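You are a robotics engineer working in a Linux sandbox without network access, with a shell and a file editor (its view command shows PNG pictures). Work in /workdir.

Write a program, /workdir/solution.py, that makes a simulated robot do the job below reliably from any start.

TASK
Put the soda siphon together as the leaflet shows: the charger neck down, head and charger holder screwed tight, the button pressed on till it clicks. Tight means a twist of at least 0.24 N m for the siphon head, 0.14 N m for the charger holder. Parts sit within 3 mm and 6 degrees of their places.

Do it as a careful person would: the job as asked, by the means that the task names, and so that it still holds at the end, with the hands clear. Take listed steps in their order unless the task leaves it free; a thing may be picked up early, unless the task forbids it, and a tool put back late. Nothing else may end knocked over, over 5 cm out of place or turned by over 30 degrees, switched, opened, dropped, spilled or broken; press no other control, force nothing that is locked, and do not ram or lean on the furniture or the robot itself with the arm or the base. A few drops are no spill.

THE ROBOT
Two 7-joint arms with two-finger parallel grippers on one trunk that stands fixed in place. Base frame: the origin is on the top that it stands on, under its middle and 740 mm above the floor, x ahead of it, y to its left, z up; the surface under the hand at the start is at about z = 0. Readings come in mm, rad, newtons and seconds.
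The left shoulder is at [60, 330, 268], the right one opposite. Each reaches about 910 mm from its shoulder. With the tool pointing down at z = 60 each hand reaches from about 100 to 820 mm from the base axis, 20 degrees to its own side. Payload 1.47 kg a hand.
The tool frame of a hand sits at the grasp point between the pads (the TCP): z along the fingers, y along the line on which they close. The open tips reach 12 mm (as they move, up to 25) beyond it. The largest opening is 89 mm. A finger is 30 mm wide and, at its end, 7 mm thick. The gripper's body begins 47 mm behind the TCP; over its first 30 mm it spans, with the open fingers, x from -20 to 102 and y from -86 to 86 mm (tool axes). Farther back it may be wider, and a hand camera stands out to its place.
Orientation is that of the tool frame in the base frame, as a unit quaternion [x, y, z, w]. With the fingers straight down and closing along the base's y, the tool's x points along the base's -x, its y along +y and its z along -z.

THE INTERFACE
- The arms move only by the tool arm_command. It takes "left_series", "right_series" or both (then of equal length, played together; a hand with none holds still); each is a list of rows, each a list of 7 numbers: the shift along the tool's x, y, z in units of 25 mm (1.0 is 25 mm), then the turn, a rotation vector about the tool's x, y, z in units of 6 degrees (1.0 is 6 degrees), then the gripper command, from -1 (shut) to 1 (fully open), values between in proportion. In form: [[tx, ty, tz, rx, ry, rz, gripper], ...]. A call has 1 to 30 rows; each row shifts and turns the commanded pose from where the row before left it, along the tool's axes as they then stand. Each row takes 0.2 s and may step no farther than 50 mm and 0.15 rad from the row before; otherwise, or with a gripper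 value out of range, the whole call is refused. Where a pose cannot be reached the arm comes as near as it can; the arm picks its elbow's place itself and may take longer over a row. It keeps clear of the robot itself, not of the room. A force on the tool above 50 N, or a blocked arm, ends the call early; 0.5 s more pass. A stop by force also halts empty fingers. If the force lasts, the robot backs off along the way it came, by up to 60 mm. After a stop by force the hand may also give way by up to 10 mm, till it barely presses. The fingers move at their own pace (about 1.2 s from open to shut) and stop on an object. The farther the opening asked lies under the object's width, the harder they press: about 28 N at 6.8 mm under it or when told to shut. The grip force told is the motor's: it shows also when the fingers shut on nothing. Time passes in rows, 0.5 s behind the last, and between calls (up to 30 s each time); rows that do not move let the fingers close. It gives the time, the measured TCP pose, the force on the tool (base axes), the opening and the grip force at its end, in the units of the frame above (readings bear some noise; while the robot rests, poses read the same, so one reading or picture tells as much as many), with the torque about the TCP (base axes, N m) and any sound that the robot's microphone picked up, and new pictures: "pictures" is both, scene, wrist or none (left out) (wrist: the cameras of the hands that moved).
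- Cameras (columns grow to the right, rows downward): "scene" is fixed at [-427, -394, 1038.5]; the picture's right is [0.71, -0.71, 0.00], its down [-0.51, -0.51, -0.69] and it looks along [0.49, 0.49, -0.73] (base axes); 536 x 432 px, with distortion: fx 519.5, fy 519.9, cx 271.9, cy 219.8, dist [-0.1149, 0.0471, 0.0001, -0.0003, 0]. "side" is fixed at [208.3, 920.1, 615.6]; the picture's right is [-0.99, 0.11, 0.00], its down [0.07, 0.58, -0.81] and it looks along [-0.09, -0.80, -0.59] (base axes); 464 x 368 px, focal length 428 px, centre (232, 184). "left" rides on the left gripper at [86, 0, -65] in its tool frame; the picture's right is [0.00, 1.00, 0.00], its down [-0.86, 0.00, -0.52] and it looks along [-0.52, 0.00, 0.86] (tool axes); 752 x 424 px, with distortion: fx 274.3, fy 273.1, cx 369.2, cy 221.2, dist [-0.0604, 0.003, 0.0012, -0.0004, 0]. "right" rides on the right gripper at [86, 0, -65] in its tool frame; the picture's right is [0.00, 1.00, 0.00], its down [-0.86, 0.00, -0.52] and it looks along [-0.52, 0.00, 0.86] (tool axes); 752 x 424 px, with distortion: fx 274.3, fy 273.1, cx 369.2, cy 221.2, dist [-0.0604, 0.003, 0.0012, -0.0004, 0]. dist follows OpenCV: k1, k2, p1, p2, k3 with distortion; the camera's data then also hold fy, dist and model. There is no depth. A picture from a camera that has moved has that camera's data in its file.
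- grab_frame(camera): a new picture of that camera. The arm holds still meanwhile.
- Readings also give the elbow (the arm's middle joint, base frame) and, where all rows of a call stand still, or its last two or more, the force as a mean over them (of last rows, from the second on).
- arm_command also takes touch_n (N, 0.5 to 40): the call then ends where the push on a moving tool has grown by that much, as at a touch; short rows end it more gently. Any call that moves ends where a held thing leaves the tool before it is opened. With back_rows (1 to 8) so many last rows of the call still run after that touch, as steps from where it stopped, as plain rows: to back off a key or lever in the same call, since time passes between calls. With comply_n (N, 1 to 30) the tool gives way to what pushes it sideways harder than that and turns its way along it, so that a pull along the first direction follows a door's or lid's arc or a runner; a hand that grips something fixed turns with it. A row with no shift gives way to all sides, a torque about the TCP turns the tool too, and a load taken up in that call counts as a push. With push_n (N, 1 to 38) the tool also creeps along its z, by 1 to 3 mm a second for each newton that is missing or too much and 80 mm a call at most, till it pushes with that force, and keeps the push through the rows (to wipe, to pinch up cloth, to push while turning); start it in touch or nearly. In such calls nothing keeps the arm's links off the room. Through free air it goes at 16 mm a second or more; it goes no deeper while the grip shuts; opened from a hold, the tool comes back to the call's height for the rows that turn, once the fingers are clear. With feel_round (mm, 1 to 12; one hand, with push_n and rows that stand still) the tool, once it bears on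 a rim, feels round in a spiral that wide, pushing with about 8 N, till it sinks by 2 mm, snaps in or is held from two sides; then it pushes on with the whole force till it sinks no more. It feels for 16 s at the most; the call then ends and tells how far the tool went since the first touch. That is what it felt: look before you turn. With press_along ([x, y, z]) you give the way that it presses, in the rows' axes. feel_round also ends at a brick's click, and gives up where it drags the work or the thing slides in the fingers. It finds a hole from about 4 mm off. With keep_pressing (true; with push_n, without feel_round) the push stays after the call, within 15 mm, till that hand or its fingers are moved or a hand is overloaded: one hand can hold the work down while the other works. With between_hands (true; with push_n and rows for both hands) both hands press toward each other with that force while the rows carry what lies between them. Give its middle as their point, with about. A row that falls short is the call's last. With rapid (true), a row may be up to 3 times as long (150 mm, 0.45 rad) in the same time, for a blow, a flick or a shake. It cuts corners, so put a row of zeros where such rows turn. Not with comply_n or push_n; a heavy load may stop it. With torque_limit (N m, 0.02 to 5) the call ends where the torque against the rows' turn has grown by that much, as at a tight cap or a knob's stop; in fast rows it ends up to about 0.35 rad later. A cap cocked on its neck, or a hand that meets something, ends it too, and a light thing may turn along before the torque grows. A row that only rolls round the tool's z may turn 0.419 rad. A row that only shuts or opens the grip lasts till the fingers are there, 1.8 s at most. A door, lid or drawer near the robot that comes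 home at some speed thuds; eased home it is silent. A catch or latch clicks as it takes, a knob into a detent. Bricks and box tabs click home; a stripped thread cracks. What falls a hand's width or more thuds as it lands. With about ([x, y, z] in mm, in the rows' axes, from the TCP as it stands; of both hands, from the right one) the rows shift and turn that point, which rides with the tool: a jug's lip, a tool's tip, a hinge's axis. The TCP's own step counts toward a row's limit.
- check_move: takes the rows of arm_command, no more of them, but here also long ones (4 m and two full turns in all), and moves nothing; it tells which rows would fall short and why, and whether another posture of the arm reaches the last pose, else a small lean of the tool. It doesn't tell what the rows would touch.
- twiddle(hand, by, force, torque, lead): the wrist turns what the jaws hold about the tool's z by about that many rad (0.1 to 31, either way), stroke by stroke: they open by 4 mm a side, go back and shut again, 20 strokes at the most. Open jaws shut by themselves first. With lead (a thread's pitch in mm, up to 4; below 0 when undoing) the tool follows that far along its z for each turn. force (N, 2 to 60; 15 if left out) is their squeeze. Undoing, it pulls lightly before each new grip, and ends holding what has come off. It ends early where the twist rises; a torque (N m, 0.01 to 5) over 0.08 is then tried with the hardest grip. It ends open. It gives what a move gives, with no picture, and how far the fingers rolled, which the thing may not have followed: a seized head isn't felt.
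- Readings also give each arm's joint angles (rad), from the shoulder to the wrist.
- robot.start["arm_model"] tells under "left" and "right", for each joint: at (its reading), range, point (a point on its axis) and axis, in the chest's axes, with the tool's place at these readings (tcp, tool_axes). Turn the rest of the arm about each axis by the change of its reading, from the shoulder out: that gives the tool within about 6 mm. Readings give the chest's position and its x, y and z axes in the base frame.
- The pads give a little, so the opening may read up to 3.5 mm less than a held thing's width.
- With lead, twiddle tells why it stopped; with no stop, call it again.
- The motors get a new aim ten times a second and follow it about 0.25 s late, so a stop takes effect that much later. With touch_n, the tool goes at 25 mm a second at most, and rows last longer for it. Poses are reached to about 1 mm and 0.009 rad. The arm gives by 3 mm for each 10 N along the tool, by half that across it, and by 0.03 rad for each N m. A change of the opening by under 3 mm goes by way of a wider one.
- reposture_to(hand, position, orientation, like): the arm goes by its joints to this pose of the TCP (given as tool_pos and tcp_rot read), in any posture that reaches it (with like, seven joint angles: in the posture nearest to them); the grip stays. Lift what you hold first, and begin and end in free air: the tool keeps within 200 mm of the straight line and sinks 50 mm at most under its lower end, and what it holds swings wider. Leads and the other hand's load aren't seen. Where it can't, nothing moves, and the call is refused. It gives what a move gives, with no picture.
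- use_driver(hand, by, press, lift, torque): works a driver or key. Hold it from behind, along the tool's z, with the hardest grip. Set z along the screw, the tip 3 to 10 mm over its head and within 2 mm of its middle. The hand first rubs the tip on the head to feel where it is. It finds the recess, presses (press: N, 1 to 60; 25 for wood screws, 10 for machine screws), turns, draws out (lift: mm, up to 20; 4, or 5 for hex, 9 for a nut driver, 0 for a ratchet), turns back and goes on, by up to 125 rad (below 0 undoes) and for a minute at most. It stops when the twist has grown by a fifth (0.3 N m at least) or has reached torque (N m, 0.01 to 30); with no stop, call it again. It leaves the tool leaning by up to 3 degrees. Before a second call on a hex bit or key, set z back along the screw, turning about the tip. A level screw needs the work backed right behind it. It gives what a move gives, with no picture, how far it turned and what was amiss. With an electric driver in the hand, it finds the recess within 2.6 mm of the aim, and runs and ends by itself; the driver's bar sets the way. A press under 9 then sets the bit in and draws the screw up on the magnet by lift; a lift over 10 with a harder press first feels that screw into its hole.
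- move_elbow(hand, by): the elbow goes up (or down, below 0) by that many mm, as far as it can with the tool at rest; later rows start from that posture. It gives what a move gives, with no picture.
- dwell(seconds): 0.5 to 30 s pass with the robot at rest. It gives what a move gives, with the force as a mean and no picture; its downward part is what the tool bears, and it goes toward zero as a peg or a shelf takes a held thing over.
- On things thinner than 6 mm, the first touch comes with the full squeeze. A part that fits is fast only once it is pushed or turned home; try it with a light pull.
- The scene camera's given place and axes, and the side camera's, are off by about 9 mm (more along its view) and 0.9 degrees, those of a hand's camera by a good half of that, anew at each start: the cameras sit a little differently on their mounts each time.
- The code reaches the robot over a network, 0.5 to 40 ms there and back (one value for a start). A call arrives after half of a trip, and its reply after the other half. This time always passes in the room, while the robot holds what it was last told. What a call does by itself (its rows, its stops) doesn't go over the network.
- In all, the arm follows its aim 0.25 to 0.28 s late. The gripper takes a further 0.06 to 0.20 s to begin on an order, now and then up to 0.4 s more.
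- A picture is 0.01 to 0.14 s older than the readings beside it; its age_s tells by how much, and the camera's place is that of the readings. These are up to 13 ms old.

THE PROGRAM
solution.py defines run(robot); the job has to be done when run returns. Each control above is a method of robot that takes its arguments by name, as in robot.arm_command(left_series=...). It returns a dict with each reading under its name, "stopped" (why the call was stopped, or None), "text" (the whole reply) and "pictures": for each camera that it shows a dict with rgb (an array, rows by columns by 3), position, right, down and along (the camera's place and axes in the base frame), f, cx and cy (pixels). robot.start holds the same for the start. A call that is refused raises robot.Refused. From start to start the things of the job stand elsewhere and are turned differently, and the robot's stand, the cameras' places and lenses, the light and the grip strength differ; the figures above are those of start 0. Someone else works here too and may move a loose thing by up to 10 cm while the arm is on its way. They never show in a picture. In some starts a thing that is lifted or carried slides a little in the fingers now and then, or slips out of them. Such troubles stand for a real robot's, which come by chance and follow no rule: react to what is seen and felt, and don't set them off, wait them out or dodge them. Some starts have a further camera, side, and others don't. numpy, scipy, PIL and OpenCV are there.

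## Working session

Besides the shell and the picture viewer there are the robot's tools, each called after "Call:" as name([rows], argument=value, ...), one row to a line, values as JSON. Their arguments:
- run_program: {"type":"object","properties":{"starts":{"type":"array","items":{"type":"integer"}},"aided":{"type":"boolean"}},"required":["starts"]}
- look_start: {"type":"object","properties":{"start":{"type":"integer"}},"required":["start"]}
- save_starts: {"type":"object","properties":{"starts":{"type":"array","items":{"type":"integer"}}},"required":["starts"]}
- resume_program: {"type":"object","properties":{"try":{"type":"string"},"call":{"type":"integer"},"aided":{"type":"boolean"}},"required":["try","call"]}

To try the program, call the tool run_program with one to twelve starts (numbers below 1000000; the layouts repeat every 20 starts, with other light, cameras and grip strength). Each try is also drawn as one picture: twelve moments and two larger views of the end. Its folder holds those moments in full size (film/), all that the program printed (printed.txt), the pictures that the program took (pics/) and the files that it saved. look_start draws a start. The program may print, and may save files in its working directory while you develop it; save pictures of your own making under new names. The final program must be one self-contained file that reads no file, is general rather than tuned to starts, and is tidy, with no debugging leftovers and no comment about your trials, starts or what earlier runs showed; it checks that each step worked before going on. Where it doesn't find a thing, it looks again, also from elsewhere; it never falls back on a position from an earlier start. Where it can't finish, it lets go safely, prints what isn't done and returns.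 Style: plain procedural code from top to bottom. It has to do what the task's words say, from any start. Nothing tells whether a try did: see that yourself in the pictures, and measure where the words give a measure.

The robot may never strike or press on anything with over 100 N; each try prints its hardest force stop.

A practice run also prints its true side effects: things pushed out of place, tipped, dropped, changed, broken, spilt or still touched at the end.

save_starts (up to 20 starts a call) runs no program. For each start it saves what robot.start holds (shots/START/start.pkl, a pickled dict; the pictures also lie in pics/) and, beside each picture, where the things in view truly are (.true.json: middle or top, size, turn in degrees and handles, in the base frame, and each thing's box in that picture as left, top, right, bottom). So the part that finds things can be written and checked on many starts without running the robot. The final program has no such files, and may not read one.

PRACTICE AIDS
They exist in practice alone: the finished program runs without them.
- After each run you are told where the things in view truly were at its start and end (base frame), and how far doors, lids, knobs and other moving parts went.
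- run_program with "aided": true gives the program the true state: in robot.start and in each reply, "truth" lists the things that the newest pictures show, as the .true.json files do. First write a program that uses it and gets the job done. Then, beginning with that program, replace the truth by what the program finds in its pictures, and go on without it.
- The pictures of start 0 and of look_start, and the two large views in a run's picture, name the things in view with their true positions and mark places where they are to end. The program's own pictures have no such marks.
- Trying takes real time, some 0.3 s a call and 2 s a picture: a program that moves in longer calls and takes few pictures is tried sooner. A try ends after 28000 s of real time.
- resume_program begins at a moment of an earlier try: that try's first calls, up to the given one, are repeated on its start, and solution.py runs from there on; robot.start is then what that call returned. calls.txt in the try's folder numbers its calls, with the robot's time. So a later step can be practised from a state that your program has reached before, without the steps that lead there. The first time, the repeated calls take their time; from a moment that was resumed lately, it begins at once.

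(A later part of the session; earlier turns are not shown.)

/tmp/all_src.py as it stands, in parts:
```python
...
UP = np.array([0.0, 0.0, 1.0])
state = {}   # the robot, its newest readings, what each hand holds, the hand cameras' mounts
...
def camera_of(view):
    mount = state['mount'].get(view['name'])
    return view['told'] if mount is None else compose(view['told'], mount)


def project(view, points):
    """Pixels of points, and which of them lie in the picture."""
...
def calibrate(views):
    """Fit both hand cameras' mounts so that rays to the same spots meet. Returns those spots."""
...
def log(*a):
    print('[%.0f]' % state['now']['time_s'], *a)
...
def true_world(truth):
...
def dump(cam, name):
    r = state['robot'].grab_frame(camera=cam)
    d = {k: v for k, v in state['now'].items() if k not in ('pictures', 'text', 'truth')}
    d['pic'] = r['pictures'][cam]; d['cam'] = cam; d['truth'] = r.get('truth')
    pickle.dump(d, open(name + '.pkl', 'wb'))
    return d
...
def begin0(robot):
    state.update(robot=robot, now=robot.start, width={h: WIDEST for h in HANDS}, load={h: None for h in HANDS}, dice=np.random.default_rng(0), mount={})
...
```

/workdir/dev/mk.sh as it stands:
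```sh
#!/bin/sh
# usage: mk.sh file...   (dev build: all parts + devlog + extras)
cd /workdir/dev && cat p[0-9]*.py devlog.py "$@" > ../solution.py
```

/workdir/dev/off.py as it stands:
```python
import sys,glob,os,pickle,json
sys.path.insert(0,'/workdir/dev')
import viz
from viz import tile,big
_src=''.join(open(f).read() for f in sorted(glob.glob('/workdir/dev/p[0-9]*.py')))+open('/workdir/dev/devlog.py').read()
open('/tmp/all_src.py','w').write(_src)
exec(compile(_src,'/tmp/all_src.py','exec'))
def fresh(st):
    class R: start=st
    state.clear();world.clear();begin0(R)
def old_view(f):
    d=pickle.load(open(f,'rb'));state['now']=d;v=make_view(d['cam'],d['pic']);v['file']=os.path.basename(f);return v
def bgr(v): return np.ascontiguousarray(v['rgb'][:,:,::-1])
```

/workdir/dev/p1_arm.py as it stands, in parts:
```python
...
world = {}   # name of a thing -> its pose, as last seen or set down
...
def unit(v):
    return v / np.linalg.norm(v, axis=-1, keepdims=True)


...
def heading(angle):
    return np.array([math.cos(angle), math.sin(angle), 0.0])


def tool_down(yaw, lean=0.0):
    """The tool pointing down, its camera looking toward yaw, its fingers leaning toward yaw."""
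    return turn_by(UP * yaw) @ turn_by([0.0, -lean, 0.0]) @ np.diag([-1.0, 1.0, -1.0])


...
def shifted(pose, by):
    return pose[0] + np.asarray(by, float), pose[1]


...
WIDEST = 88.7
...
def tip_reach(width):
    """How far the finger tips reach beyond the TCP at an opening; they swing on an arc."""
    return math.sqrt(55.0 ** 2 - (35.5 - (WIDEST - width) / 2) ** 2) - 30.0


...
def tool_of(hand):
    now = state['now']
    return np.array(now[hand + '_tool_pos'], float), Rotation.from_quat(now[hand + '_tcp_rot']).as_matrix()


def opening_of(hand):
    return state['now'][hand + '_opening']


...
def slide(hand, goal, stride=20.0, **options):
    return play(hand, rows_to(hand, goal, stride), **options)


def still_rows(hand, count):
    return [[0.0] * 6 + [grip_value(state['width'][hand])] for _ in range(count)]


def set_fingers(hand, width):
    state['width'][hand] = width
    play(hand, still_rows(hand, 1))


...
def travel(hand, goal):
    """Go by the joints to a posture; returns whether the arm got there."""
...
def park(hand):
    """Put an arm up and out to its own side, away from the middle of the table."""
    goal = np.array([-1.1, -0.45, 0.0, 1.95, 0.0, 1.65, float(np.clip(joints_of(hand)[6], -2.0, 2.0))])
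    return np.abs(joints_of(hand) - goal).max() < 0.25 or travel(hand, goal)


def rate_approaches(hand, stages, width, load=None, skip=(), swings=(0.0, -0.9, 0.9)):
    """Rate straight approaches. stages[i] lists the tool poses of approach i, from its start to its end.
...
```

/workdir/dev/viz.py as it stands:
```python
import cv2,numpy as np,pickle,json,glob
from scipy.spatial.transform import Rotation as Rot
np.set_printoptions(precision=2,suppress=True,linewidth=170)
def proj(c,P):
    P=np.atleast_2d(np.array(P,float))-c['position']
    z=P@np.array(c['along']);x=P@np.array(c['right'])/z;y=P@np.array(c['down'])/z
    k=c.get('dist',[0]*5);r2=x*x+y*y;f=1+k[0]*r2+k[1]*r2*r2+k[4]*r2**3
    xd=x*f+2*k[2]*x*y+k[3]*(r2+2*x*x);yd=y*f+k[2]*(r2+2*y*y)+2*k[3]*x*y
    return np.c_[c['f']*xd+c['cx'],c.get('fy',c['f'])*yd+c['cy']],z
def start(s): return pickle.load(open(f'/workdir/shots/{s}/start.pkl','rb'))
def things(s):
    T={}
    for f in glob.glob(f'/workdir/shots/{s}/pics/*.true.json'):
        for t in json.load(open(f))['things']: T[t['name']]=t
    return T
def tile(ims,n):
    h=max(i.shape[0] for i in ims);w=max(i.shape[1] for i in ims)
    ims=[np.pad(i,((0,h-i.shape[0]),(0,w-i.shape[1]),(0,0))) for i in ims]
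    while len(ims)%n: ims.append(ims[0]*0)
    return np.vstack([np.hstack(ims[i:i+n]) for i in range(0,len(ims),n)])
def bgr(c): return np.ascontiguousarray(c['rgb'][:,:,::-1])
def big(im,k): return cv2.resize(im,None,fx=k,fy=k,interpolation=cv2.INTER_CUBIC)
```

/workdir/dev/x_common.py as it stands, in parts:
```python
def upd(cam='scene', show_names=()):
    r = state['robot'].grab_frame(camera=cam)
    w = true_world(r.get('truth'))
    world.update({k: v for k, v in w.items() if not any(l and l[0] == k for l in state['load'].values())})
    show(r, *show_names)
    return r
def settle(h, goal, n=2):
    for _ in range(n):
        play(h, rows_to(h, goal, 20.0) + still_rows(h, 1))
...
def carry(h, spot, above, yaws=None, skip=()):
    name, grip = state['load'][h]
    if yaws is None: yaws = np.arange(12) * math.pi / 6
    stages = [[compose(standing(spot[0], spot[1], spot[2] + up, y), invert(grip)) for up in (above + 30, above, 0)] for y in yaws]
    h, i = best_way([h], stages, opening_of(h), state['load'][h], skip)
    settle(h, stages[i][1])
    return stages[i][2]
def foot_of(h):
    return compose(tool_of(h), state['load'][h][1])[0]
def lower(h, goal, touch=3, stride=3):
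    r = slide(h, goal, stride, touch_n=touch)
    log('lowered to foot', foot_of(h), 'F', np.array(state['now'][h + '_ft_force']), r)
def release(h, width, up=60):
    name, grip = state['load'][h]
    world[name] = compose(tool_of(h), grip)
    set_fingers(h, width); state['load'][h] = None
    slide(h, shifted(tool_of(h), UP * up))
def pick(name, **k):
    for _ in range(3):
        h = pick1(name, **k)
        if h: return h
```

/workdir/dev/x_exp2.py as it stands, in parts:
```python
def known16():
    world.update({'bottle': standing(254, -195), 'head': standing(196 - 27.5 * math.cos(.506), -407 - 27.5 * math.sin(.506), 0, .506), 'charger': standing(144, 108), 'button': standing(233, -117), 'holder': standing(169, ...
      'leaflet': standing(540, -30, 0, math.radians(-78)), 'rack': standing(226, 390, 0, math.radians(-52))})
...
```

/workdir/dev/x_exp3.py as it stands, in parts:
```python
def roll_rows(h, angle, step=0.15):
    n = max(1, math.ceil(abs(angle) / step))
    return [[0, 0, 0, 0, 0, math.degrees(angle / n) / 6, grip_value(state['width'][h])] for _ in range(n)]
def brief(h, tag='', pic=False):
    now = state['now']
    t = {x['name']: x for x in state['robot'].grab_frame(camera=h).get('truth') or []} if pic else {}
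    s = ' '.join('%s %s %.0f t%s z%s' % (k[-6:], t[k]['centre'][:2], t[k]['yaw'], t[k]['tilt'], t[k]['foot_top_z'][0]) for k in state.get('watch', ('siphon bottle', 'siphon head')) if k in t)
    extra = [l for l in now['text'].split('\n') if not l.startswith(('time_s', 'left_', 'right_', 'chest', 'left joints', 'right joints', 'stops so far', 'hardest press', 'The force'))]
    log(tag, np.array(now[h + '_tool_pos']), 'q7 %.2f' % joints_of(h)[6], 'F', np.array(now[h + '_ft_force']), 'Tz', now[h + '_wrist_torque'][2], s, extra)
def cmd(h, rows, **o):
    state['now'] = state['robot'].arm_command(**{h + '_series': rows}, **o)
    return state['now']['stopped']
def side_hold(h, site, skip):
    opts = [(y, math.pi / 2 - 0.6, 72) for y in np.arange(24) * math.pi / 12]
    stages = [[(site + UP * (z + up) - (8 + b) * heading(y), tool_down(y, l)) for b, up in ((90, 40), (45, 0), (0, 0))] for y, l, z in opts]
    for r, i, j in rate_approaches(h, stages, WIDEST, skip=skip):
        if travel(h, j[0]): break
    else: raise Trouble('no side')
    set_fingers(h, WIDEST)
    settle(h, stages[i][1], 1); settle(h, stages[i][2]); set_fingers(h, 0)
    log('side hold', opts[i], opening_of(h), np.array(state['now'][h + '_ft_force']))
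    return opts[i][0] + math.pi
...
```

```bash
cd /workdir; ls runs/015_start16/pics | grep png | tr '\n' ' '; tail -2 runs/015_start16/calls.txt; python3 - <<'E'
import cv2,glob,numpy as np,sys
sys.path.insert(0,'dev');import viz
f=sorted(glob.glob('runs/015_start16/pics/*.png'))
sel=[x for x in f if 'side' in x or 'scene' in x]+[f[0],f[-1]]
ims=[cv2.imread(x) for x in sel]
ims=[viz.big(i,1.7 if i.shape[1]<600 else 1.2) for i in ims]
cv2.imwrite('v/a.png',viz.tile(ims,2))
E
```

```text
125_right.png 145_right.png 146_side.png 147_scene.png 151_right.png 157_right.png 162_right.png 168_right.png 174_right.png 179_right.png 185_right.png 199_right.png 203_right.png 171 229.2 s grab_frame
172 230.2 s dwell
```

View /workdir/v/a.png

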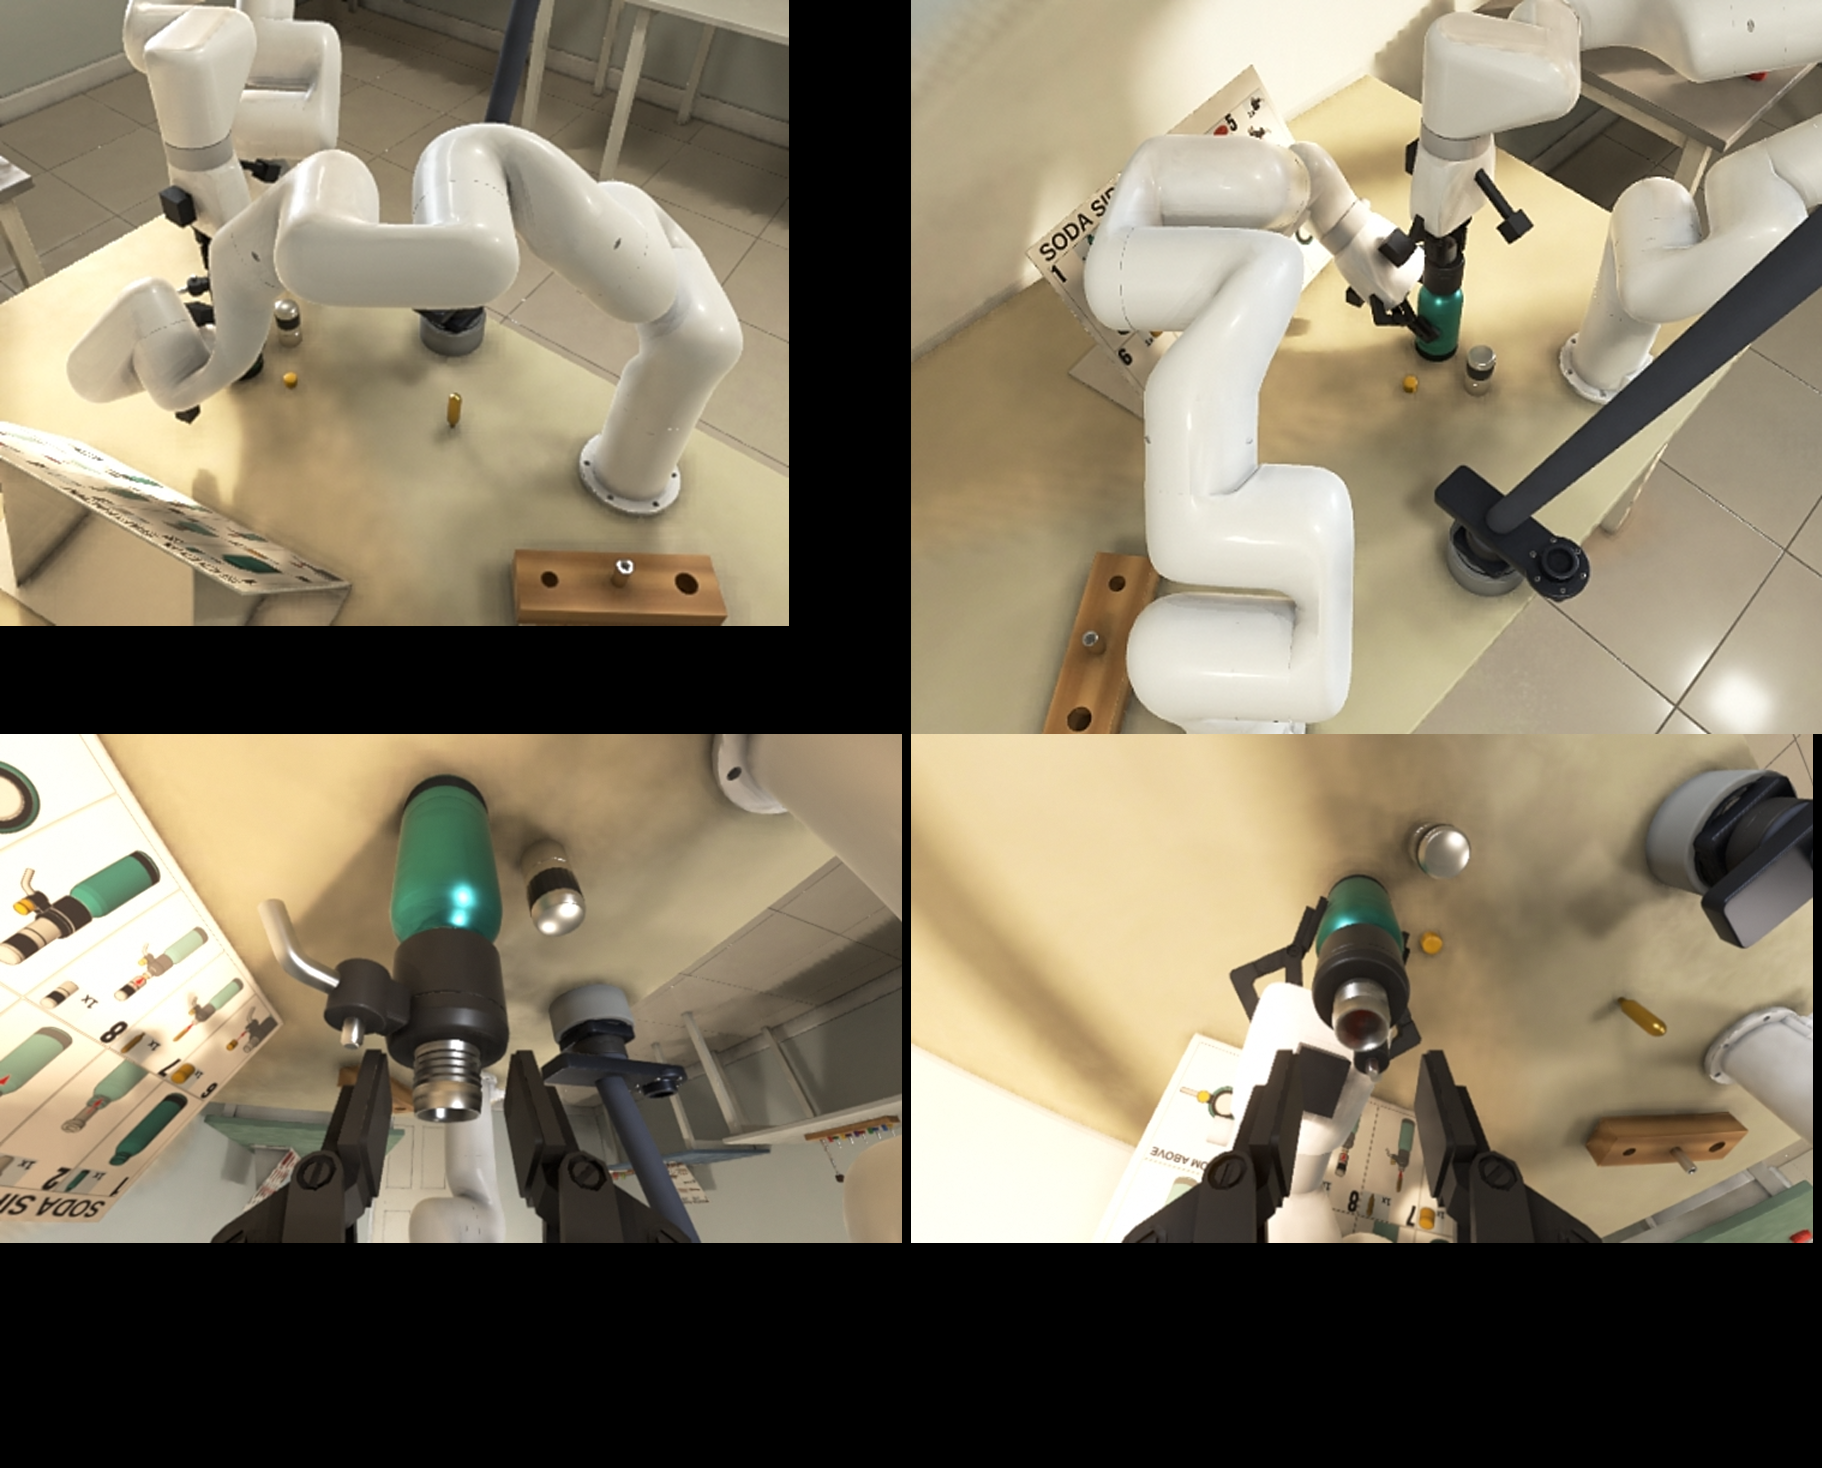

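```bash
cd /workdir && cat > dev/loadrun.py <<'E'
def load004(s):
    fresh(viz.start(s))
    fs=sorted(glob.glob(f'/workdir/runs/004_start{s}/sv_*.pkl'))+sorted(glob.glob(f'/workdir/runs/004_start{s}/cu_*.pkl'))
    views=[]
    for f in fs:
        v=old_view(f); v['truth']=true_world(state['now']['truth']); views.append(v)
    c=f'/tmp/mount{s}.pkl'
    if os.path.exists(c): state['mount'],state['points']=pickle.load(open(c,'rb'))
    else:
        state['points']=calibrate(views); pickle.dump((state['mount'],state['points']),open(c,'wb'))
    return views
def rectify(v,origin,ex,ez,xr,zr,k=8,grid=5):
    xs=np.arange(xr[0]*k,xr[1]*k)/k; zs=np.arange(zr[1]*k,zr[0]*k,-1)/k
    P=origin+xs[None,:,None]*ex+zs[:,None,None]*ez
    px,_=project(v,P)
    im=cv2.remap(bgr(v),px.astype(np.float32),None,cv2.INTER_CUBIC)
    if grid:
        for x in range(int(np.ceil(xr[0]/grid))*grid,xr[1],grid):
            for z in range(int(np.ceil(zr[0]/grid))*grid,zr[1],grid):
                cv2.circle(im,(int((x-xr[0])*k),int((zr[1]-z)*k)),1 if (x%10 or z%10) else 2,(255,0,255),-1)
        for z in range(int(np.ceil(zr[0]/10))*10,zr[1],10): cv2.putText(im,str(z),(2,int((zr[1]-z)*k)+4),0,.45,(255,255,0),1)
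        for x in range(int(np.ceil(xr[0]/10))*10,xr[1],10): cv2.putText(im,str(x),(int((x-xr[0])*k)-6,12),0,.45,(255,255,0),1)
    return im
E
cat > /tmp/a.py <<'E'
exec(open('/workdir/dev/off.py').read());exec(open('/workdir/dev/loadrun.py').read())
ims=[]
for s in (7,6):
  views=load004(s)
  for v in views:
    if v['file'].startswith('cu_head'):
        foot,rot=v['truth']['head']
        c=(camera_of(v)[0]-foot)@rot
        print(s,v['file'],c)
        if abs(c[1])>60:
            ims.append(rectify(v,foot,rot[:,0],UP,(-35,90),(-8,80),7))
cv2.imwrite('v/a.png',tile(ims,2))
E
python3 /tmp/a.py
```

```text
[123] calibration 15945 4244 median miss 0.24537795420938102 [ 5.04  3.31 -6.37 -0.13 -0.02  0.17 -1.06  1.52 -2.    0.1   0.12  0.65] [0.09 0.11 0.08 0.01 0.01 0.01 0.07 0.08 0.07 0.01 0.01 0.01]
7 cu_head_0.pkl [ 78.08 -14.03 174.37]
7 cu_head_1.pkl [-112.94  -44.62  120.82]
7 cu_head_2.pkl [ -92.17 -118.05   85.43]
7 cu_head_3.pkl [  2.77 -18.78 184.77]
[131] calibration 11420 3100 median miss 0.21629981284298175 [ -1.39  -3.42  -1.39   0.01  -0.3    0.16  -1.75   2.18 -12.26   0.13   0.12  -0.16] [0.06 0.11 0.1  0.01 0.01 0.01 0.11 0.13 0.13 0.02 0.02 0.02]
6 cu_head_3.pkl [-20.64 -14.9  178.67]
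```

View /workdir/v/a.png

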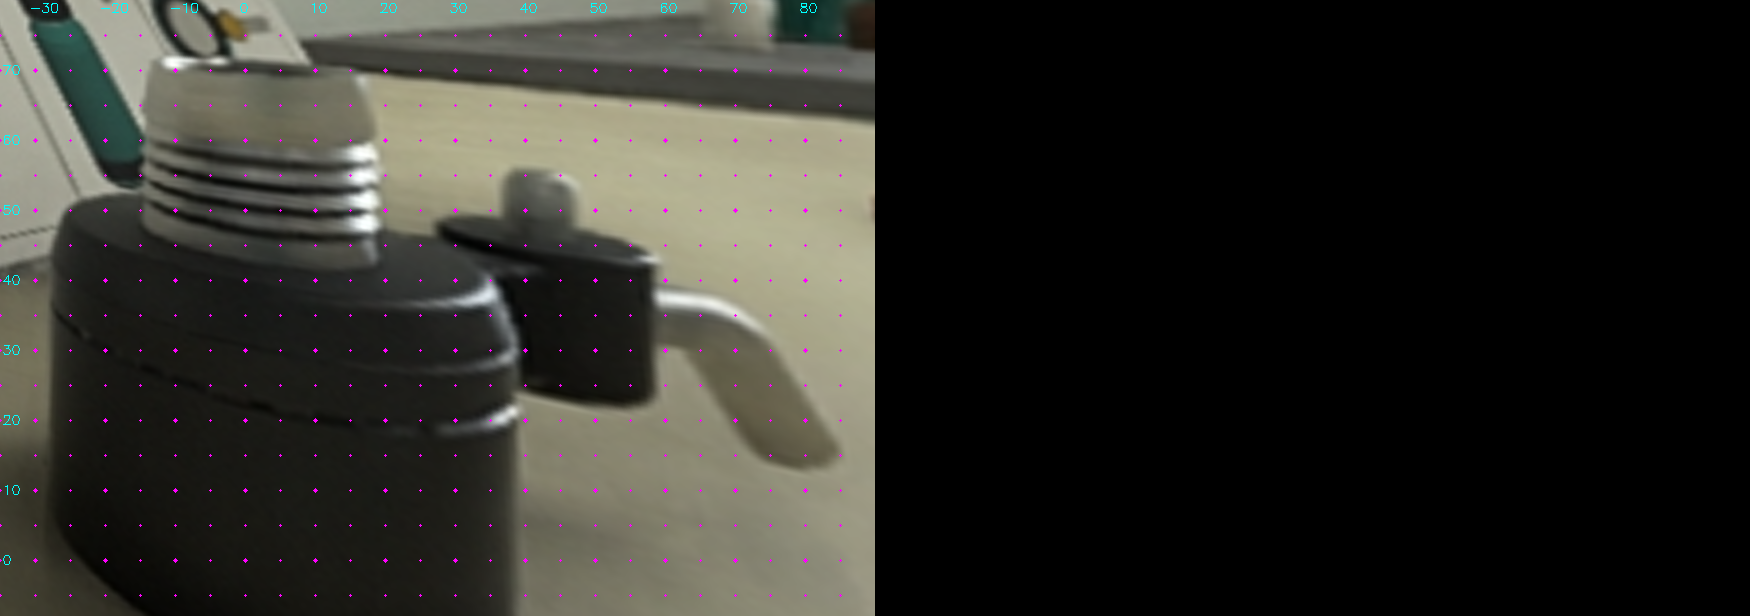

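```bash
cd /workdir && cat > dev/x_run.py <<'E'
def run(robot):
    begin0(robot); known16(); del world['head']
    SK = ('bottle', 'riser tube', 'gasket', 'level tube', 'head')
    state['width'].update(left=0, right=44); h = 'right'
    upd(h, ['head', 'bottle']); site = world['bottle'][0] * [1, 1, 0]
    if abs(world['head'][0][2] - 128) > 2: return
    yaw = math.atan2(world['head'][1][1, 0], world['head'][1][0, 0])
    def grip_body(yaw, z, q7):
        st = [[(site + UP * (z + up), tool_down(yaw + a)) for up in (50, 0)] for a in (0, math.pi)]
        r, i, j = min(rate_approaches(h, st, 70, skip=SK + ('holder', 'charger'), swings=(0,)), key=lambda c: abs(c[2][0][6] - q7))
        set_fingers(h, 70); travel(h, j[0]); settle(h, st[i][0], 1); settle(h, st[i][1]); set_fingers(h, 0)
    grip_body(yaw + 0.3, 128 + 24 + tip_reach(51), 2); brief(h, 'body grip'); log(opening_of(h))
    set_fingers('left', 75); slide(h, shifted(tool_of(h), 2.5 * UP)); cmd(h, roll_rows(h, -2.0, 0.4)); cmd(h, still_rows(h, 3), push_n=6); set_fingers('left', 0); brief(h, 'back', True)
    for i in range(8):
        r = cmd(h, roll_rows(h, 0.05, 0.025) + still_rows(h, 3), push_n=4); brief(h, 'fine')
        if abs(state['now'][h + '_wrist_torque'][2]) > 0.45: break
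    brief(h, 'end', True)
    set_fingers(h, 70); slide(h, shifted(tool_of(h), 60 * UP))
    p, r = tool_of('left'); set_fingers('left', WIDEST); slide('left', (p - 60 * unit(r[:, 2] * [1, 1, 0]), r)); slide('left', shifted(tool_of('left'), 60 * UP)); park('left')
    upd(h, ['head', 'bottle']); site = world['bottle'][0] * [1, 1, 0]
    yaw = math.atan2(world['head'][1][1, 0], world['head'][1][0, 0])
    # button
    h = pick('button', hands=['right'], leans=(0, 0.2, -0.2)); state['watch'] = ('siphon bottle', 'push button')
    name, grip = state['load'][h]; ty = math.atan2(grip[1][1, 0], -grip[1][0, 0])
    g = carry(h, site + 42 * heading(yaw) + UP * (128 + 47), 25, skip=SK); brief(h, 'over stem', True)
    lower(h, shifted(g, -3 * UP), 2, 2); brief(h, 'touch', True)
    for i in range(12):
        slide(h, shifted(tool_of(h), 0 * UP)) if 0 else cmd(h, [[*(tool_of(h)[1].T @ (-UP * 1.2) / 25), 0, 0, 0, -1]] + still_rows(h, 2)); brief(h, 'press')
        if 'click' in state['now']['text'] or state['now'][h + '_ft_force'][2] > 30: break
    brief(h, 'pressed', True)
    release(h, 40, 50); brief(h, 'off', True)
    # charger
    h = pick('charger', leans=(0, 0.2, -0.2)); state['watch'] = ('siphon bottle', 'gas charger')
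    g = carry(h, site + UP * (128 + 45), 40, skip=SK + ('button',)); brief(h, 'over socket', True)
    lower(h, shifted(g, -8 * UP), 2, 3); brief(h, 'touch', True)
    release(h, 40, 50); brief(h, 'off', True)
    # holder
    h = pick('holder', hands=['right'], leans=(0, 0.2, -0.2, 0.4, -0.4)); state['watch'] = ('siphon bottle', 'charger holder')
    SK += ('button', 'charger')
    g = carry(h, site + UP * (128 + 50), 75, skip=SK); brief(h, 'over charger', True)
    lower(h, shifted(g, -3 * UP), 3, 4); brief(h, 'touch', True); z0 = foot_of(h)[2]
    release(h, 58, 50); brief(h, 'off', True)
    del world['holder']; hw = world['head']
    side_hold('left', site, ('bottle', 'riser tube', 'gasket', 'level tube', 'charger'))
    grip_body(0, z0 + 42 + tip_reach(36), -2.5); brief(h, 'regrip', True)
    for i in range(3):
        state['now'] = robot.twiddle(hand=h, by=9, force=20, torque=0.22, lead=3); brief(h, 'twiddle', True)
        if i and abs(tool_of(h)[0][2] - z) < 0.7: break
        z = tool_of(h)[0][2]
    set_fingers(h, 0)
    for i in range(5):
        r = cmd(h, roll_rows(h, 0.05, 0.025) + still_rows(h, 3), push_n=4); brief(h, 'fine')
        if abs(state['now'][h + '_wrist_torque'][2]) > 0.25: break
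    set_fingers(h, 70); slide(h, shifted(tool_of(h), 60 * UP)); upd(h, ['']); upd('scene')
E
sed -i "s/'head': \[.*/'head': [((0, 0, 0), 48, 25.5), ((0, 0, 48), 22, 13.5), ((42, 0, 24), 22, 12), ((42, 0, 46), 9, 5), ((61, 0, 26), 13, 8), ((74, 0, 13), 22, 9)],/" dev/p1_arm.py
dev/mk.sh x_common.py x_exp2.py x_exp3.py x_run.py
```

```text
(no output)
```

Call:
resume_program(try="015_start16", call=172, aided=true)

```text
start 16: the program crashed; ended at 228 s after 1 calls; force stops 0; side effects: siphon bottle is still touched; picture: runs/016_start16/film.png
truly, at the start (base frame, mm): siphon bottle middle [254.0, -195.0, 70.0], turned -139.0 degrees; level tube middle [178.0, 162.0, 21.0], turned 145.0 degrees; riser tube middle [226.0, 390.0, 74.0], turned -52.0 degrees; gasket ring middle [66.0, -99.0, 4.0], turned -109.0 degrees; gas charger middle [144.0, 108.0, 32.0], turned -70.0 degrees; siphon head middle [196.0, -407.0, 35.0], turned 29.0 degrees; push button middle [233.0, -117.0, 8.0], turned -48.0 degrees; charger holder middle [169.0, -183.0, 36.0], turned -102.0 degrees; soda siphon leaflet middle [540.0, -30.0, 133.0], turned -78.0 degrees; tube holder middle [226.0, 390.0, 38.0], turned -52.0 degrees
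truly, at the end (base frame, mm): siphon bottle middle [254.0, -196.0, 70.0], turned -74.0 degrees; level tube middle [254.0, -196.0, 129.0], turned 126.0 degrees; riser tube middle [254.0, -197.0, 97.0], turned -83.0 degrees; gasket ring middle [255.0, -197.0, 156.0], turned -85.0 degrees; gas charger middle [144.0, 108.0, 32.0], turned -70.0 degrees; siphon head middle [273.0, -177.0, 163.0], turned 45.0 degrees; push button middle [233.0, -117.0, 8.0], turned -48.0 degrees; charger holder middle [169.0, -183.0, 36.0], turned -102.0 degrees; soda siphon leaflet middle [540.0, -30.0, 133.0], turned -78.0 degrees
[228]    truth siphon bottle [254.0, -196.0, 70.0] -74.0 0 [0.0, 140.0]
[228]    truth siphon head [273.0, -177.0, 163.0] 45.0 0 [128.0, 198.0]
Traceback (most recent call last):
  File "solution.py", line 734, in run
    grip_body(yaw + 0.3, 128 + 24 + tip_reach(51), 2); brief(h, 'body grip'); log(opening_of(h))
    ~~~~~~~~~^^^^^^^^^^^^^^^^^^^^^^^^^^^^^^^^^^^^^^^^
  File "solution.py", line 732, in grip_body
    r, i, j = min(rate_approaches(h, st, 70, skip=SK + ('holder', 'charger'), swings=(0,)), key=lambda c: abs(c[2][0][6] - q7))
              ~~~^^^^^^^^^^^^^^^^^^^^^^^^^^^^^^^^^^^^^^^^^^^^^^^^^^^^^^^^^^^^^^^^^^^^^^^^^^^^^^^^^^^^^^^^^^^^^^^^^^^^^^^^^^^^^^
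ValueError: min() iterable argument is empty
```

```bash
cd /workdir; cut -c1-230 $(ls -d runs/* | tail -1)/printed.txt | head -70
```

```text
[228]    truth siphon bottle [254.0, -196.0, 70.0] -74.0 0 [0.0, 140.0]
[228]    truth siphon head [273.0, -177.0, 163.0] 45.0 0 [128.0, 198.0]
Traceback (most recent call last):
  File "solution.py", line 734, in run
    grip_body(yaw + 0.3, 128 + 24 + tip_reach(51), 2); brief(h, 'body grip'); log(opening_of(h))
    ~~~~~~~~~^^^^^^^^^^^^^^^^^^^^^^^^^^^^^^^^^^^^^^^^
  File "solution.py", line 732, in grip_body
    r, i, j = min(rate_approaches(h, st, 70, skip=SK + ('holder', 'charger'), swings=(0,)), key=lambda c: abs(c[2][0][6] - q7))
              ~~~^^^^^^^^^^^^^^^^^^^^^^^^^^^^^^^^^^^^^^^^^^^^^^^^^^^^^^^^^^^^^^^^^^^^^^^^^^^^^^^^^^^^^^^^^^^^^^^^^^^^^^^^^^^^^^
ValueError: min() iterable argument is empty
```

```bash
cd /workdir && python3 - <<'E'
s=open('dev/x_exp3.py').read()
s=s.replace("math.pi / 2 - 0.6, 72)","math.pi / 2 - 0.4, 92)")
open('dev/x_exp3.py','w').write(s)
s=open('dev/x_run.py').read()
s=s.replace("""    grip_body(yaw + 0.3, 128""","""    p, r = tool_of('left'); set_fingers('left', WIDEST); slide('left', (p - 90 * unit(r[:, 2] * [1, 1, 0]), r)); slide('left', shifted(tool_of('left'), 40 * UP))
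    grip_body(yaw, 128""")
s=s.replace("""    set_fingers('left', 75); slide(h, shifted(tool_of(h), 2.5 * UP)); cmd(h, roll_rows(h, -2.0, 0.4)); cmd(h, still_rows(h, 3), push_n=6); set_fingers('left', 0); brief(h, 'back', True)
""","""    slide(h, shifted(tool_of(h), 2.5 * UP)); cmd(h, roll_rows(h, -2.4, 0.4)); cmd(h, still_rows(h, 3), push_n=6); side_hold('left', site, SK); brief(h, 'back', True); upd('scene')
""")
s=s.replace("st = [[(site + UP * (z + up), tool_down(yaw + a)) for up in (50, 0)] for a in (0, math.pi)]","st = [[(site + UP * (z + up), tool_down(yaw + a)) for up in (50, 0)] for a in ((0, math.pi) if yaw else np.arange(12) * .5236)]")
open('dev/x_run.py','w').write(s)
E
dev/mk.sh x_common.py x_exp2.py x_exp3.py x_run.py
```

```text
(no output)
```

Call:
resume_program(try="015_start16", call=172, aided=true)

```text
start 16: the program ran to its end; ended at 494 s after 137 calls; force stops 0; side effects: siphon bottle is still touched; picture: runs/017_start16/film.png
truly, at the start (base frame, mm): siphon bottle middle [254.0, -195.0, 70.0], turned -139.0 degrees; level tube middle [178.0, 162.0, 21.0], turned 145.0 degrees; riser tube middle [226.0, 390.0, 74.0], turned -52.0 degrees; gasket ring middle [66.0, -99.0, 4.0], turned -109.0 degrees; gas charger middle [144.0, 108.0, 32.0], turned -70.0 degrees; siphon head middle [196.0, -407.0, 35.0], turned 29.0 degrees; push button middle [233.0, -117.0, 8.0], turned -48.0 degrees; charger holder middle [169.0, -183.0, 36.0], turned -102.0 degrees; soda siphon leaflet middle [540.0, -30.0, 133.0], turned -78.0 degrees; tube holder middle [226.0, 390.0, 38.0], turned -52.0 degrees
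truly, at the end (base frame, mm): siphon bottle middle [255.0, -195.0, 70.0], turned 65.0 degrees; gas charger middle [255.0, -195.0, 206.0], turned -169.0 degrees; siphon head middle [227.0, -193.0, 163.0], turned 176.0 degrees; push button middle [214.0, -192.0, 182.0], turned -56.0 degrees; charger holder middle [255.0, -195.0, 210.0], turned -148.0 degrees; soda siphon leaflet middle [551.0, -27.0, 133.0], turned -76.0 degrees
 90.11]
[355] way right 35.4 [ 0.76 -0.48  0.04  2.13 -0.16  1.85  2.66]
[357] over charger [ 259.3 -185.9  318.2] q7 2.65 F [ 0.1 -0.8 -1.2] Tz -0.01 bottle [254.0, -194.0] 63 t0 z0.0 holder [256.0, -195.0] -150 t0 z253.0 []
[361]   call right {'touch_n': 3} [ 259.3 -185.6  262.7] F [-0.8 -0.2 -0.3] T [0.02 0.06 0.01] w 36.2 23.8 stopped in row 16 (right hand): the force on the tool changed by as much as was asked; the commanded pose now  
[361] lowered to foot [ 256.16 -194.17  197.2 ] F [-0.8 -0.2 -0.3] stopped in row 16 (right hand): the force on the tool changed by as much as was asked; the commanded pose now lies on the row's line, as far along as the tool got
[361] touch [ 259.3 -185.6  262.7] q7 2.67 F [-0.8 -0.2 -0.3] Tz 0.01 bottle [254.0, -194.0] 63 t0 z0.0 holder [256.0, -195.0] -150 t0 z197.0 ["stopped in row 16 (right hand): the force on the tool changed by as much as was asked; the commanded pose now lies on the row's line, as far along as the tool got"]
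[363] off [ 259.4 -185.4  313. ] q7 2.63 F [-0.2 -0.3 -0.6] Tz 0.02 bottle [254.0, -194.0] 63 t0 z0.0 holder [254.0, -194.0] -150 t0 z186.0 []
[376] side hold (np.float64(3.926990816987241), 1.1707963267948966, 92) 59.2 [-0.7 -0.5  0.5]
[389] regrip [ 255.7 -194.3  263.1] q7 -2.51 F [-0.5 -1.6  0.8] Tz 0.02 bottle [255.0, -195.0] 64 t0 z0.0 holder [255.0, -194.0] -149 t0 z186.0 []
[420] twiddle [ 254.6 -195.6  258.6] q7 -0.10 F [0.1 0.1 0.8] Tz 0.02 bottle [255.0, -195.0] 64 t0 z0.0 holder [255.0, -195.0] 54 t0 z182.0 ['fingers rolled: 9.006', 'strokes: 4']
[451] twiddle [ 255.2 -195.6  254.7] q7 2.23 F [-0.7  0.  -0.1] Tz -0.03 bottle [255.0, -195.0] 65 t0 z0.0 holder [255.0, -195.0] -102 t0 z178.0 ['fingers rolled: 9.006', 'strokes: 4']
[489] twiddle [ 254.8 -194.8  251.4] q7 2.10 F [ 0.1 -0.3  0. ] Tz 0.01 bottle [255.0, -195.0] 65 t0 z0.0 holder [255.0, -195.0] -148 t0 z174.0 ['fingers rolled: 6.283', 'strokes: 4', 'stopped: the twist at the wrist rose to the torque asked for']
[492] fine [ 254.9 -194.4  251.4] q7 2.13 F [-0.5 -0.9  5.5] Tz 0.46  []
[494]    truth siphon bottle [255.0, -195.0, 70.0] 65.0 0 [0.0, 140.0]
[494]    truth gas charger [255.0, -195.0, 206.0] -169.0 0 [174.0, 238.0]
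[494]    truth siphon head [227.0, -193.0, 163.0] 176.0 0 [128.0, 198.0]
[494]    truth push button [214.0, -192.0, 182.0] -56.0 0 [174.0, 189.0]
[494]    truth charger holder [255.0, -195.0, 210.0] -148.0 0 [174.0, 246.0]
[494]    truth soda siphon leaflet [551.0, -27.0, 133.0] -76.0 0 [0.0, 265.0]
```

```bash
cd /workdir; cut -c1-230 $(ls -d runs/* | tail -1)/printed.txt | head -70
```

```text
[228]    truth siphon bottle [254.0, -196.0, 70.0] -74.0 0 [0.0, 140.0]
[228]    truth siphon head [273.0, -177.0, 163.0] 45.0 0 [128.0, 198.0]
[240] body grip [ 254.  -195.   174.5] q7 2.86 F [ 1.1 -1.2 -0.6] Tz -0.02  []
[240] 50.4
[261] side hold (np.float64(3.926990816987241), 1.1707963267948966, 92) 59.3 [ 3.  -2.1  0.3]
[261] back [ 255.8 -194.4  174.7] q7 0.85 F [-3.  -0.7 10.4] Tz 0.05 bottle [257.0, -194.0] 63 t0 z0.0 n head [230.0, -195.0] -178 t0 z128.0 []
[262] fine [ 255.  -194.3  174.6] q7 0.88 F [-1.2  1.6  3. ] Tz 0.43  []
[264] fine [ 255.  -194.1  174.5] q7 0.92 F [-1.8  0.9  3.9] Tz 0.4  []
[266] fine [ 254.7 -194.   174.5] q7 0.96 F [-0.7 -0.1  2.9] Tz 0.44  []
[267] fine [ 254.9 -194.1  174.5] q7 0.99 F [-3.4  1.2  5.1] Tz 0.78  []
[267] end [ 254.9 -194.1  174.5] q7 0.99 F [-3.4  1.2  5.1] Tz 0.78 bottle [256.0, -194.0] 62 t0 z0.0 n head [229.0, -191.0] 173 t0 z128.0 []
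[280]    truth siphon bottle [256.0, -194.0, 70.0] 63.0 0 [0.0, 140.0]
[280]    truth siphon head [228.0, -192.0, 163.0] 174.0 0 [128.0, 198.0]
[283] way right 28.4 [ 0.9  -0.33  0.01  2.68 -0.03  0.99 -0.12]
[290] gripped button 18.9 23.7
[292] lifted 18.9 [ 0.02  0.5  89.32]
[295] way right 36.0 [ 0.75 -0.75  0.    2.55 -0.01  1.55 -0.08]
[297] over stem [ 218.  -184.8  230.1] q7 -0.08 F [ 0.6 -1.1  0. ] Tz 0.0 bottle [256.0, -194.0] 63 t0 z0.0 button [214.0, -189.0] -60 t0 z201.0 []
[300]   call right {'touch_n': 2} [ 218.6 -185.7  203.1] F [-0.2  0.  -1.7] T [ 0.   -0.04  0.01] w 18.9 24.2 stopped in row 15 (right hand): the force on the tool changed by as much as was asked; the commanded pose now  ['heard: 
[300] lowered to foot [ 214.73 -189.69  173.7 ] F [-0.2  0.  -1.7] stopped in row 15 (right hand): the force on the tool changed by as much as was asked; the commanded pose now lies on the row's line, as far along as the tool got
[300] touch [ 218.6 -185.7  203.1] q7 -0.08 F [-0.2  0.  -1.7] Tz 0.01 bottle [255.0, -194.0] 63 t0 z0.0 button [214.0, -190.0] -60 t0 z174.0 ['heard: snap', "stopped in row 15 (right hand): the force on the tool changed by as muc
[301] press [ 218.7 -185.7  203.1] q7 -0.08 F [0.3 0.  0.3] Tz 0.05  []
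[303] press [ 218.7 -185.6  203.1] q7 -0.08 F [-0.7 -1.   2.6] Tz -0.03  []
[304] press [ 218.8 -185.3  203.2] q7 -0.08 F [-1.8 -0.7  7.4] Tz -0.05  []
[305] press [ 218.7 -185.4  203.1] q7 -0.08 F [-2.3 -0.9  8.6] Tz 0.0  []
[306] press [ 218.7 -185.2  203.1] q7 -0.08 F [-2.2 -1.9 11.6] Tz -0.06  []
[307] press [ 218.5 -185.2  203.4] q7 -0.08 F [-2.8 -2.2 14.4] Tz -0.03  []
[308] press [ 218.6 -184.8  203.4] q7 -0.08 F [-4.4 -2.6 15.8] Tz -0.02  []
[309] press [ 219.2 -184.7  203.2] q7 -0.08 F [-5.6 -1.9 18.3] Tz -0.01  []
[310] press [ 219.  -184.9  202.2] q7 -0.09 F [-5.6 -1.6 18.6] Tz -0.02  []
[312] press [ 218.8 -184.6  201.6] q7 -0.08 F [-4.2 -2.2 20.6] Tz -0.07  []
[313] press [ 219.  -184.2  201.6] q7 -0.08 F [-5.6 -2.8 24.3] Tz -0.08  []
[314] press [ 219.1 -184.6  201.5] q7 -0.08 F [-6.3 -3.3 26.2] Tz -0.09  []
[314] pressed [ 219.1 -184.6  201.5] q7 -0.08 F [-6.3 -3.3 26.2] Tz -0.09 bottle [256.0, -194.0] 63 t0 z0.0 button [215.0, -189.0] -58 t0 z174.0 []
[316]   call right {} [ 218.9 -184.6  201.8] F [-1.   1.   1.2] T [ 0.01 -0.02  0.02] w 40.1 0.0  ['heard: pop']
[317] off [ 218.7 -186.9  240. ] q7 -0.09 F [-0.2  0.1 -0.6] Tz 0.02 bottle [256.0, -194.0] 63 t0 z0.0 button [215.0, -189.0] -58 t0 z174.0 []
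[321] way right 36.0 [ 1.38  0.02  0.    2.25 -0.    0.87 -1.76]
[327] gripped charger 17.9 24.2
[329] lifted 17.9 [ 0.7 -1.4 90.6]
[331] way right 36.0 [ 0.6  -0.84 -0.    2.5   0.    1.49 -0.61]
[333] over socket [ 256.6 -194.3  272.5] q7 -0.62 F [-0.2  0.3 -0.6] Tz -0.04 bottle [256.0, -194.0] 63 t0 z0.0 harger [256.0, -194.0] 176 t1 z210.0 []
[336]   call right {'touch_n': 2} [ 256.1 -194.4  236.4] F [ 0.3 -0.2  0.3] T [-0.01  0.01 -0.03] w 17.9 24.3 stopped in row 14 (right hand): the force on the tool changed by as much as was asked; the commanded pose now  
[336] lowered to foot [ 255.97 -194.27  176.2 ] F [ 0.3 -0.2  0.3] stopped in row 14 (right hand): the force on the tool changed by as much as was asked; the commanded pose now lies on the row's line, as far along as the tool got
[336] touch [ 256.1 -194.4  236.4] q7 -0.61 F [ 0.3 -0.2  0.3] Tz -0.03 bottle [256.0, -194.0] 63 t0 z0.0 harger [256.0, -194.0] 176 t0 z174.0 ["stopped in row 14 (right hand): the force on the tool changed by as much as was asked
[339] off [ 255.5 -194.9  287.7] q7 -0.62 F [-0.7 -0.1  0.3] Tz 0.02 bottle [256.0, -194.0] 63 t0 z0.0 harger [256.0, -194.0] 176 t0 z174.0 []
[344] way right 8.1 [ 1.24 -0.75  0.08  2.87 -0.24  1.31  2.43]
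[351] gripped holder 36.2 24.0
[352] lifted 36.2 [ 0.72  0.43 90.11]
[355] way right 35.4 [ 0.76 -0.48  0.04  2.13 -0.16  1.85  2.66]
[357] over charger [ 259.3 -185.9  318.2] q7 2.65 F [ 0.1 -0.8 -1.2] Tz -0.01 bottle [254.0, -194.0] 63 t0 z0.0 holder [256.0, -195.0] -150 t0 z253.0 []
[361]   call right {'touch_n': 3} [ 259.3 -185.6  262.7] F [-0.8 -0.2 -0.3] T [0.02 0.06 0.01] w 36.2 23.8 stopped in row 16 (right hand): the force on the tool changed by as much as was asked; the commanded pose now  
[361] lowered to foot [ 256.16 -194.17  197.2 ] F [-0.8 -0.2 -0.3] stopped in row 16 (right hand): the force on the tool changed by as much as was asked; the commanded pose now lies on the row's line, as far along as the tool got
[361] touch [ 259.3 -185.6  262.7] q7 2.67 F [-0.8 -0.2 -0.3] Tz 0.01 bottle [254.0, -194.0] 63 t0 z0.0 holder [256.0, -195.0] -150 t0 z197.0 ["stopped in row 16 (right hand): the force on the tool changed by as much as was asked;
[363] off [ 259.4 -185.4  313. ] q7 2.63 F [-0.2 -0.3 -0.6] Tz 0.02 bottle [254.0, -194.0] 63 t0 z0.0 holder [254.0, -194.0] -150 t0 z186.0 []
[376] side hold (np.float64(3.926990816987241), 1.1707963267948966, 92) 59.2 [-0.7 -0.5  0.5]
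[389] regrip [ 255.7 -194.3  263.1] q7 -2.51 F [-0.5 -1.6  0.8] Tz 0.02 bottle [255.0, -195.0] 64 t0 z0.0 holder [255.0, -194.0] -149 t0 z186.0 []
[420] twiddle [ 254.6 -195.6  258.6] q7 -0.10 F [0.1 0.1 0.8] Tz 0.02 bottle [255.0, -195.0] 64 t0 z0.0 holder [255.0, -195.0] 54 t0 z182.0 ['fingers rolled: 9.006', 'strokes: 4']
[451] twiddle [ 255.2 -195.6  254.7] q7 2.23 F [-0.7  0.  -0.1] Tz -0.03 bottle [255.0, -195.0] 65 t0 z0.0 holder [255.0, -195.0] -102 t0 z178.0 ['fingers rolled: 9.006', 'strokes: 4']
[489] twiddle [ 254.8 -194.8  251.4] q7 2.10 F [ 0.1 -0.3  0. ] Tz 0.01 bottle [255.0, -195.0] 65 t0 z0.0 holder [255.0, -195.0] -148 t0 z174.0 ['fingers rolled: 6.283', 'strokes: 4', 'stopped: the twist at the wrist rose to the t
[492] fine [ 254.9 -194.4  251.4] q7 2.13 F [-0.5 -0.9  5.5] Tz 0.46  []
[494]    truth siphon bottle [255.0, -195.0, 70.0] 65.0 0 [0.0, 140.0]
[494]    truth gas charger [255.0, -195.0, 206.0] -169.0 0 [174.0, 238.0]
[494]    truth siphon head [227.0, -193.0, 163.0] 176.0 0 [128.0, 198.0]
[494]    truth push button [214.0, -192.0, 182.0] -56.0 0 [174.0, 189.0]
[494]    truth charger holder [255.0, -195.0, 210.0] -148.0 0 [174.0, 246.0]
[494]    truth soda siphon leaflet [551.0, -27.0, 133.0] -76.0 0 [0.0, 265.0]
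```

```bash
cd /workdir
cat > /tmp/a.py <<'E'
exec(open('/workdir/dev/off.py').read());exec(open('/workdir/dev/loadrun.py').read())
ims=[]
views=load004(7)
R={'bottle':((-36,36),(60,148),7),'level':((-22,22),(-5,48),11),'riser':((-20,20),(60,148),7),'gasket':((-22,22),(-8,20),11),'button':((-18,18),(-6,24),13),'charger':((-16,16),(-5,70),8),'holder':((-25,25),(-5,80),7),'head':((-35,35),(-5,80),7)}
for v in views:
    if v['file'].startswith('cu_') and v['file'].endswith('_2.pkl'):
        n=v['file'].split('_')[1]
        nm=[x for x in v['truth'] if x.startswith(n)][0]
        foot=v['truth'][nm][0]*[1,1,0]
        c=camera_of(v)[0]-foot; print(n,c)
        ex=unit(np.cross(UP,c))
        ims.append(rectify(v,foot,ex,UP,*R[n]))
cv2.imwrite('v/a.png',tile(ims,4))
E
python3 /tmp/a.py
```

```text
bottle [126.53 -72.93 163.42]
button [ -72.23 -127.64   51.31]
charger [-127.03   71.03   76.22]
gasket [   1.16 -146.61   47.31]
head [-70.35 132.22  85.43]
holder [  73.47 -126.49   82.21]
level [ 71.93 125.63  68.42]
riser [  70.77 -132.23  171.84]
```

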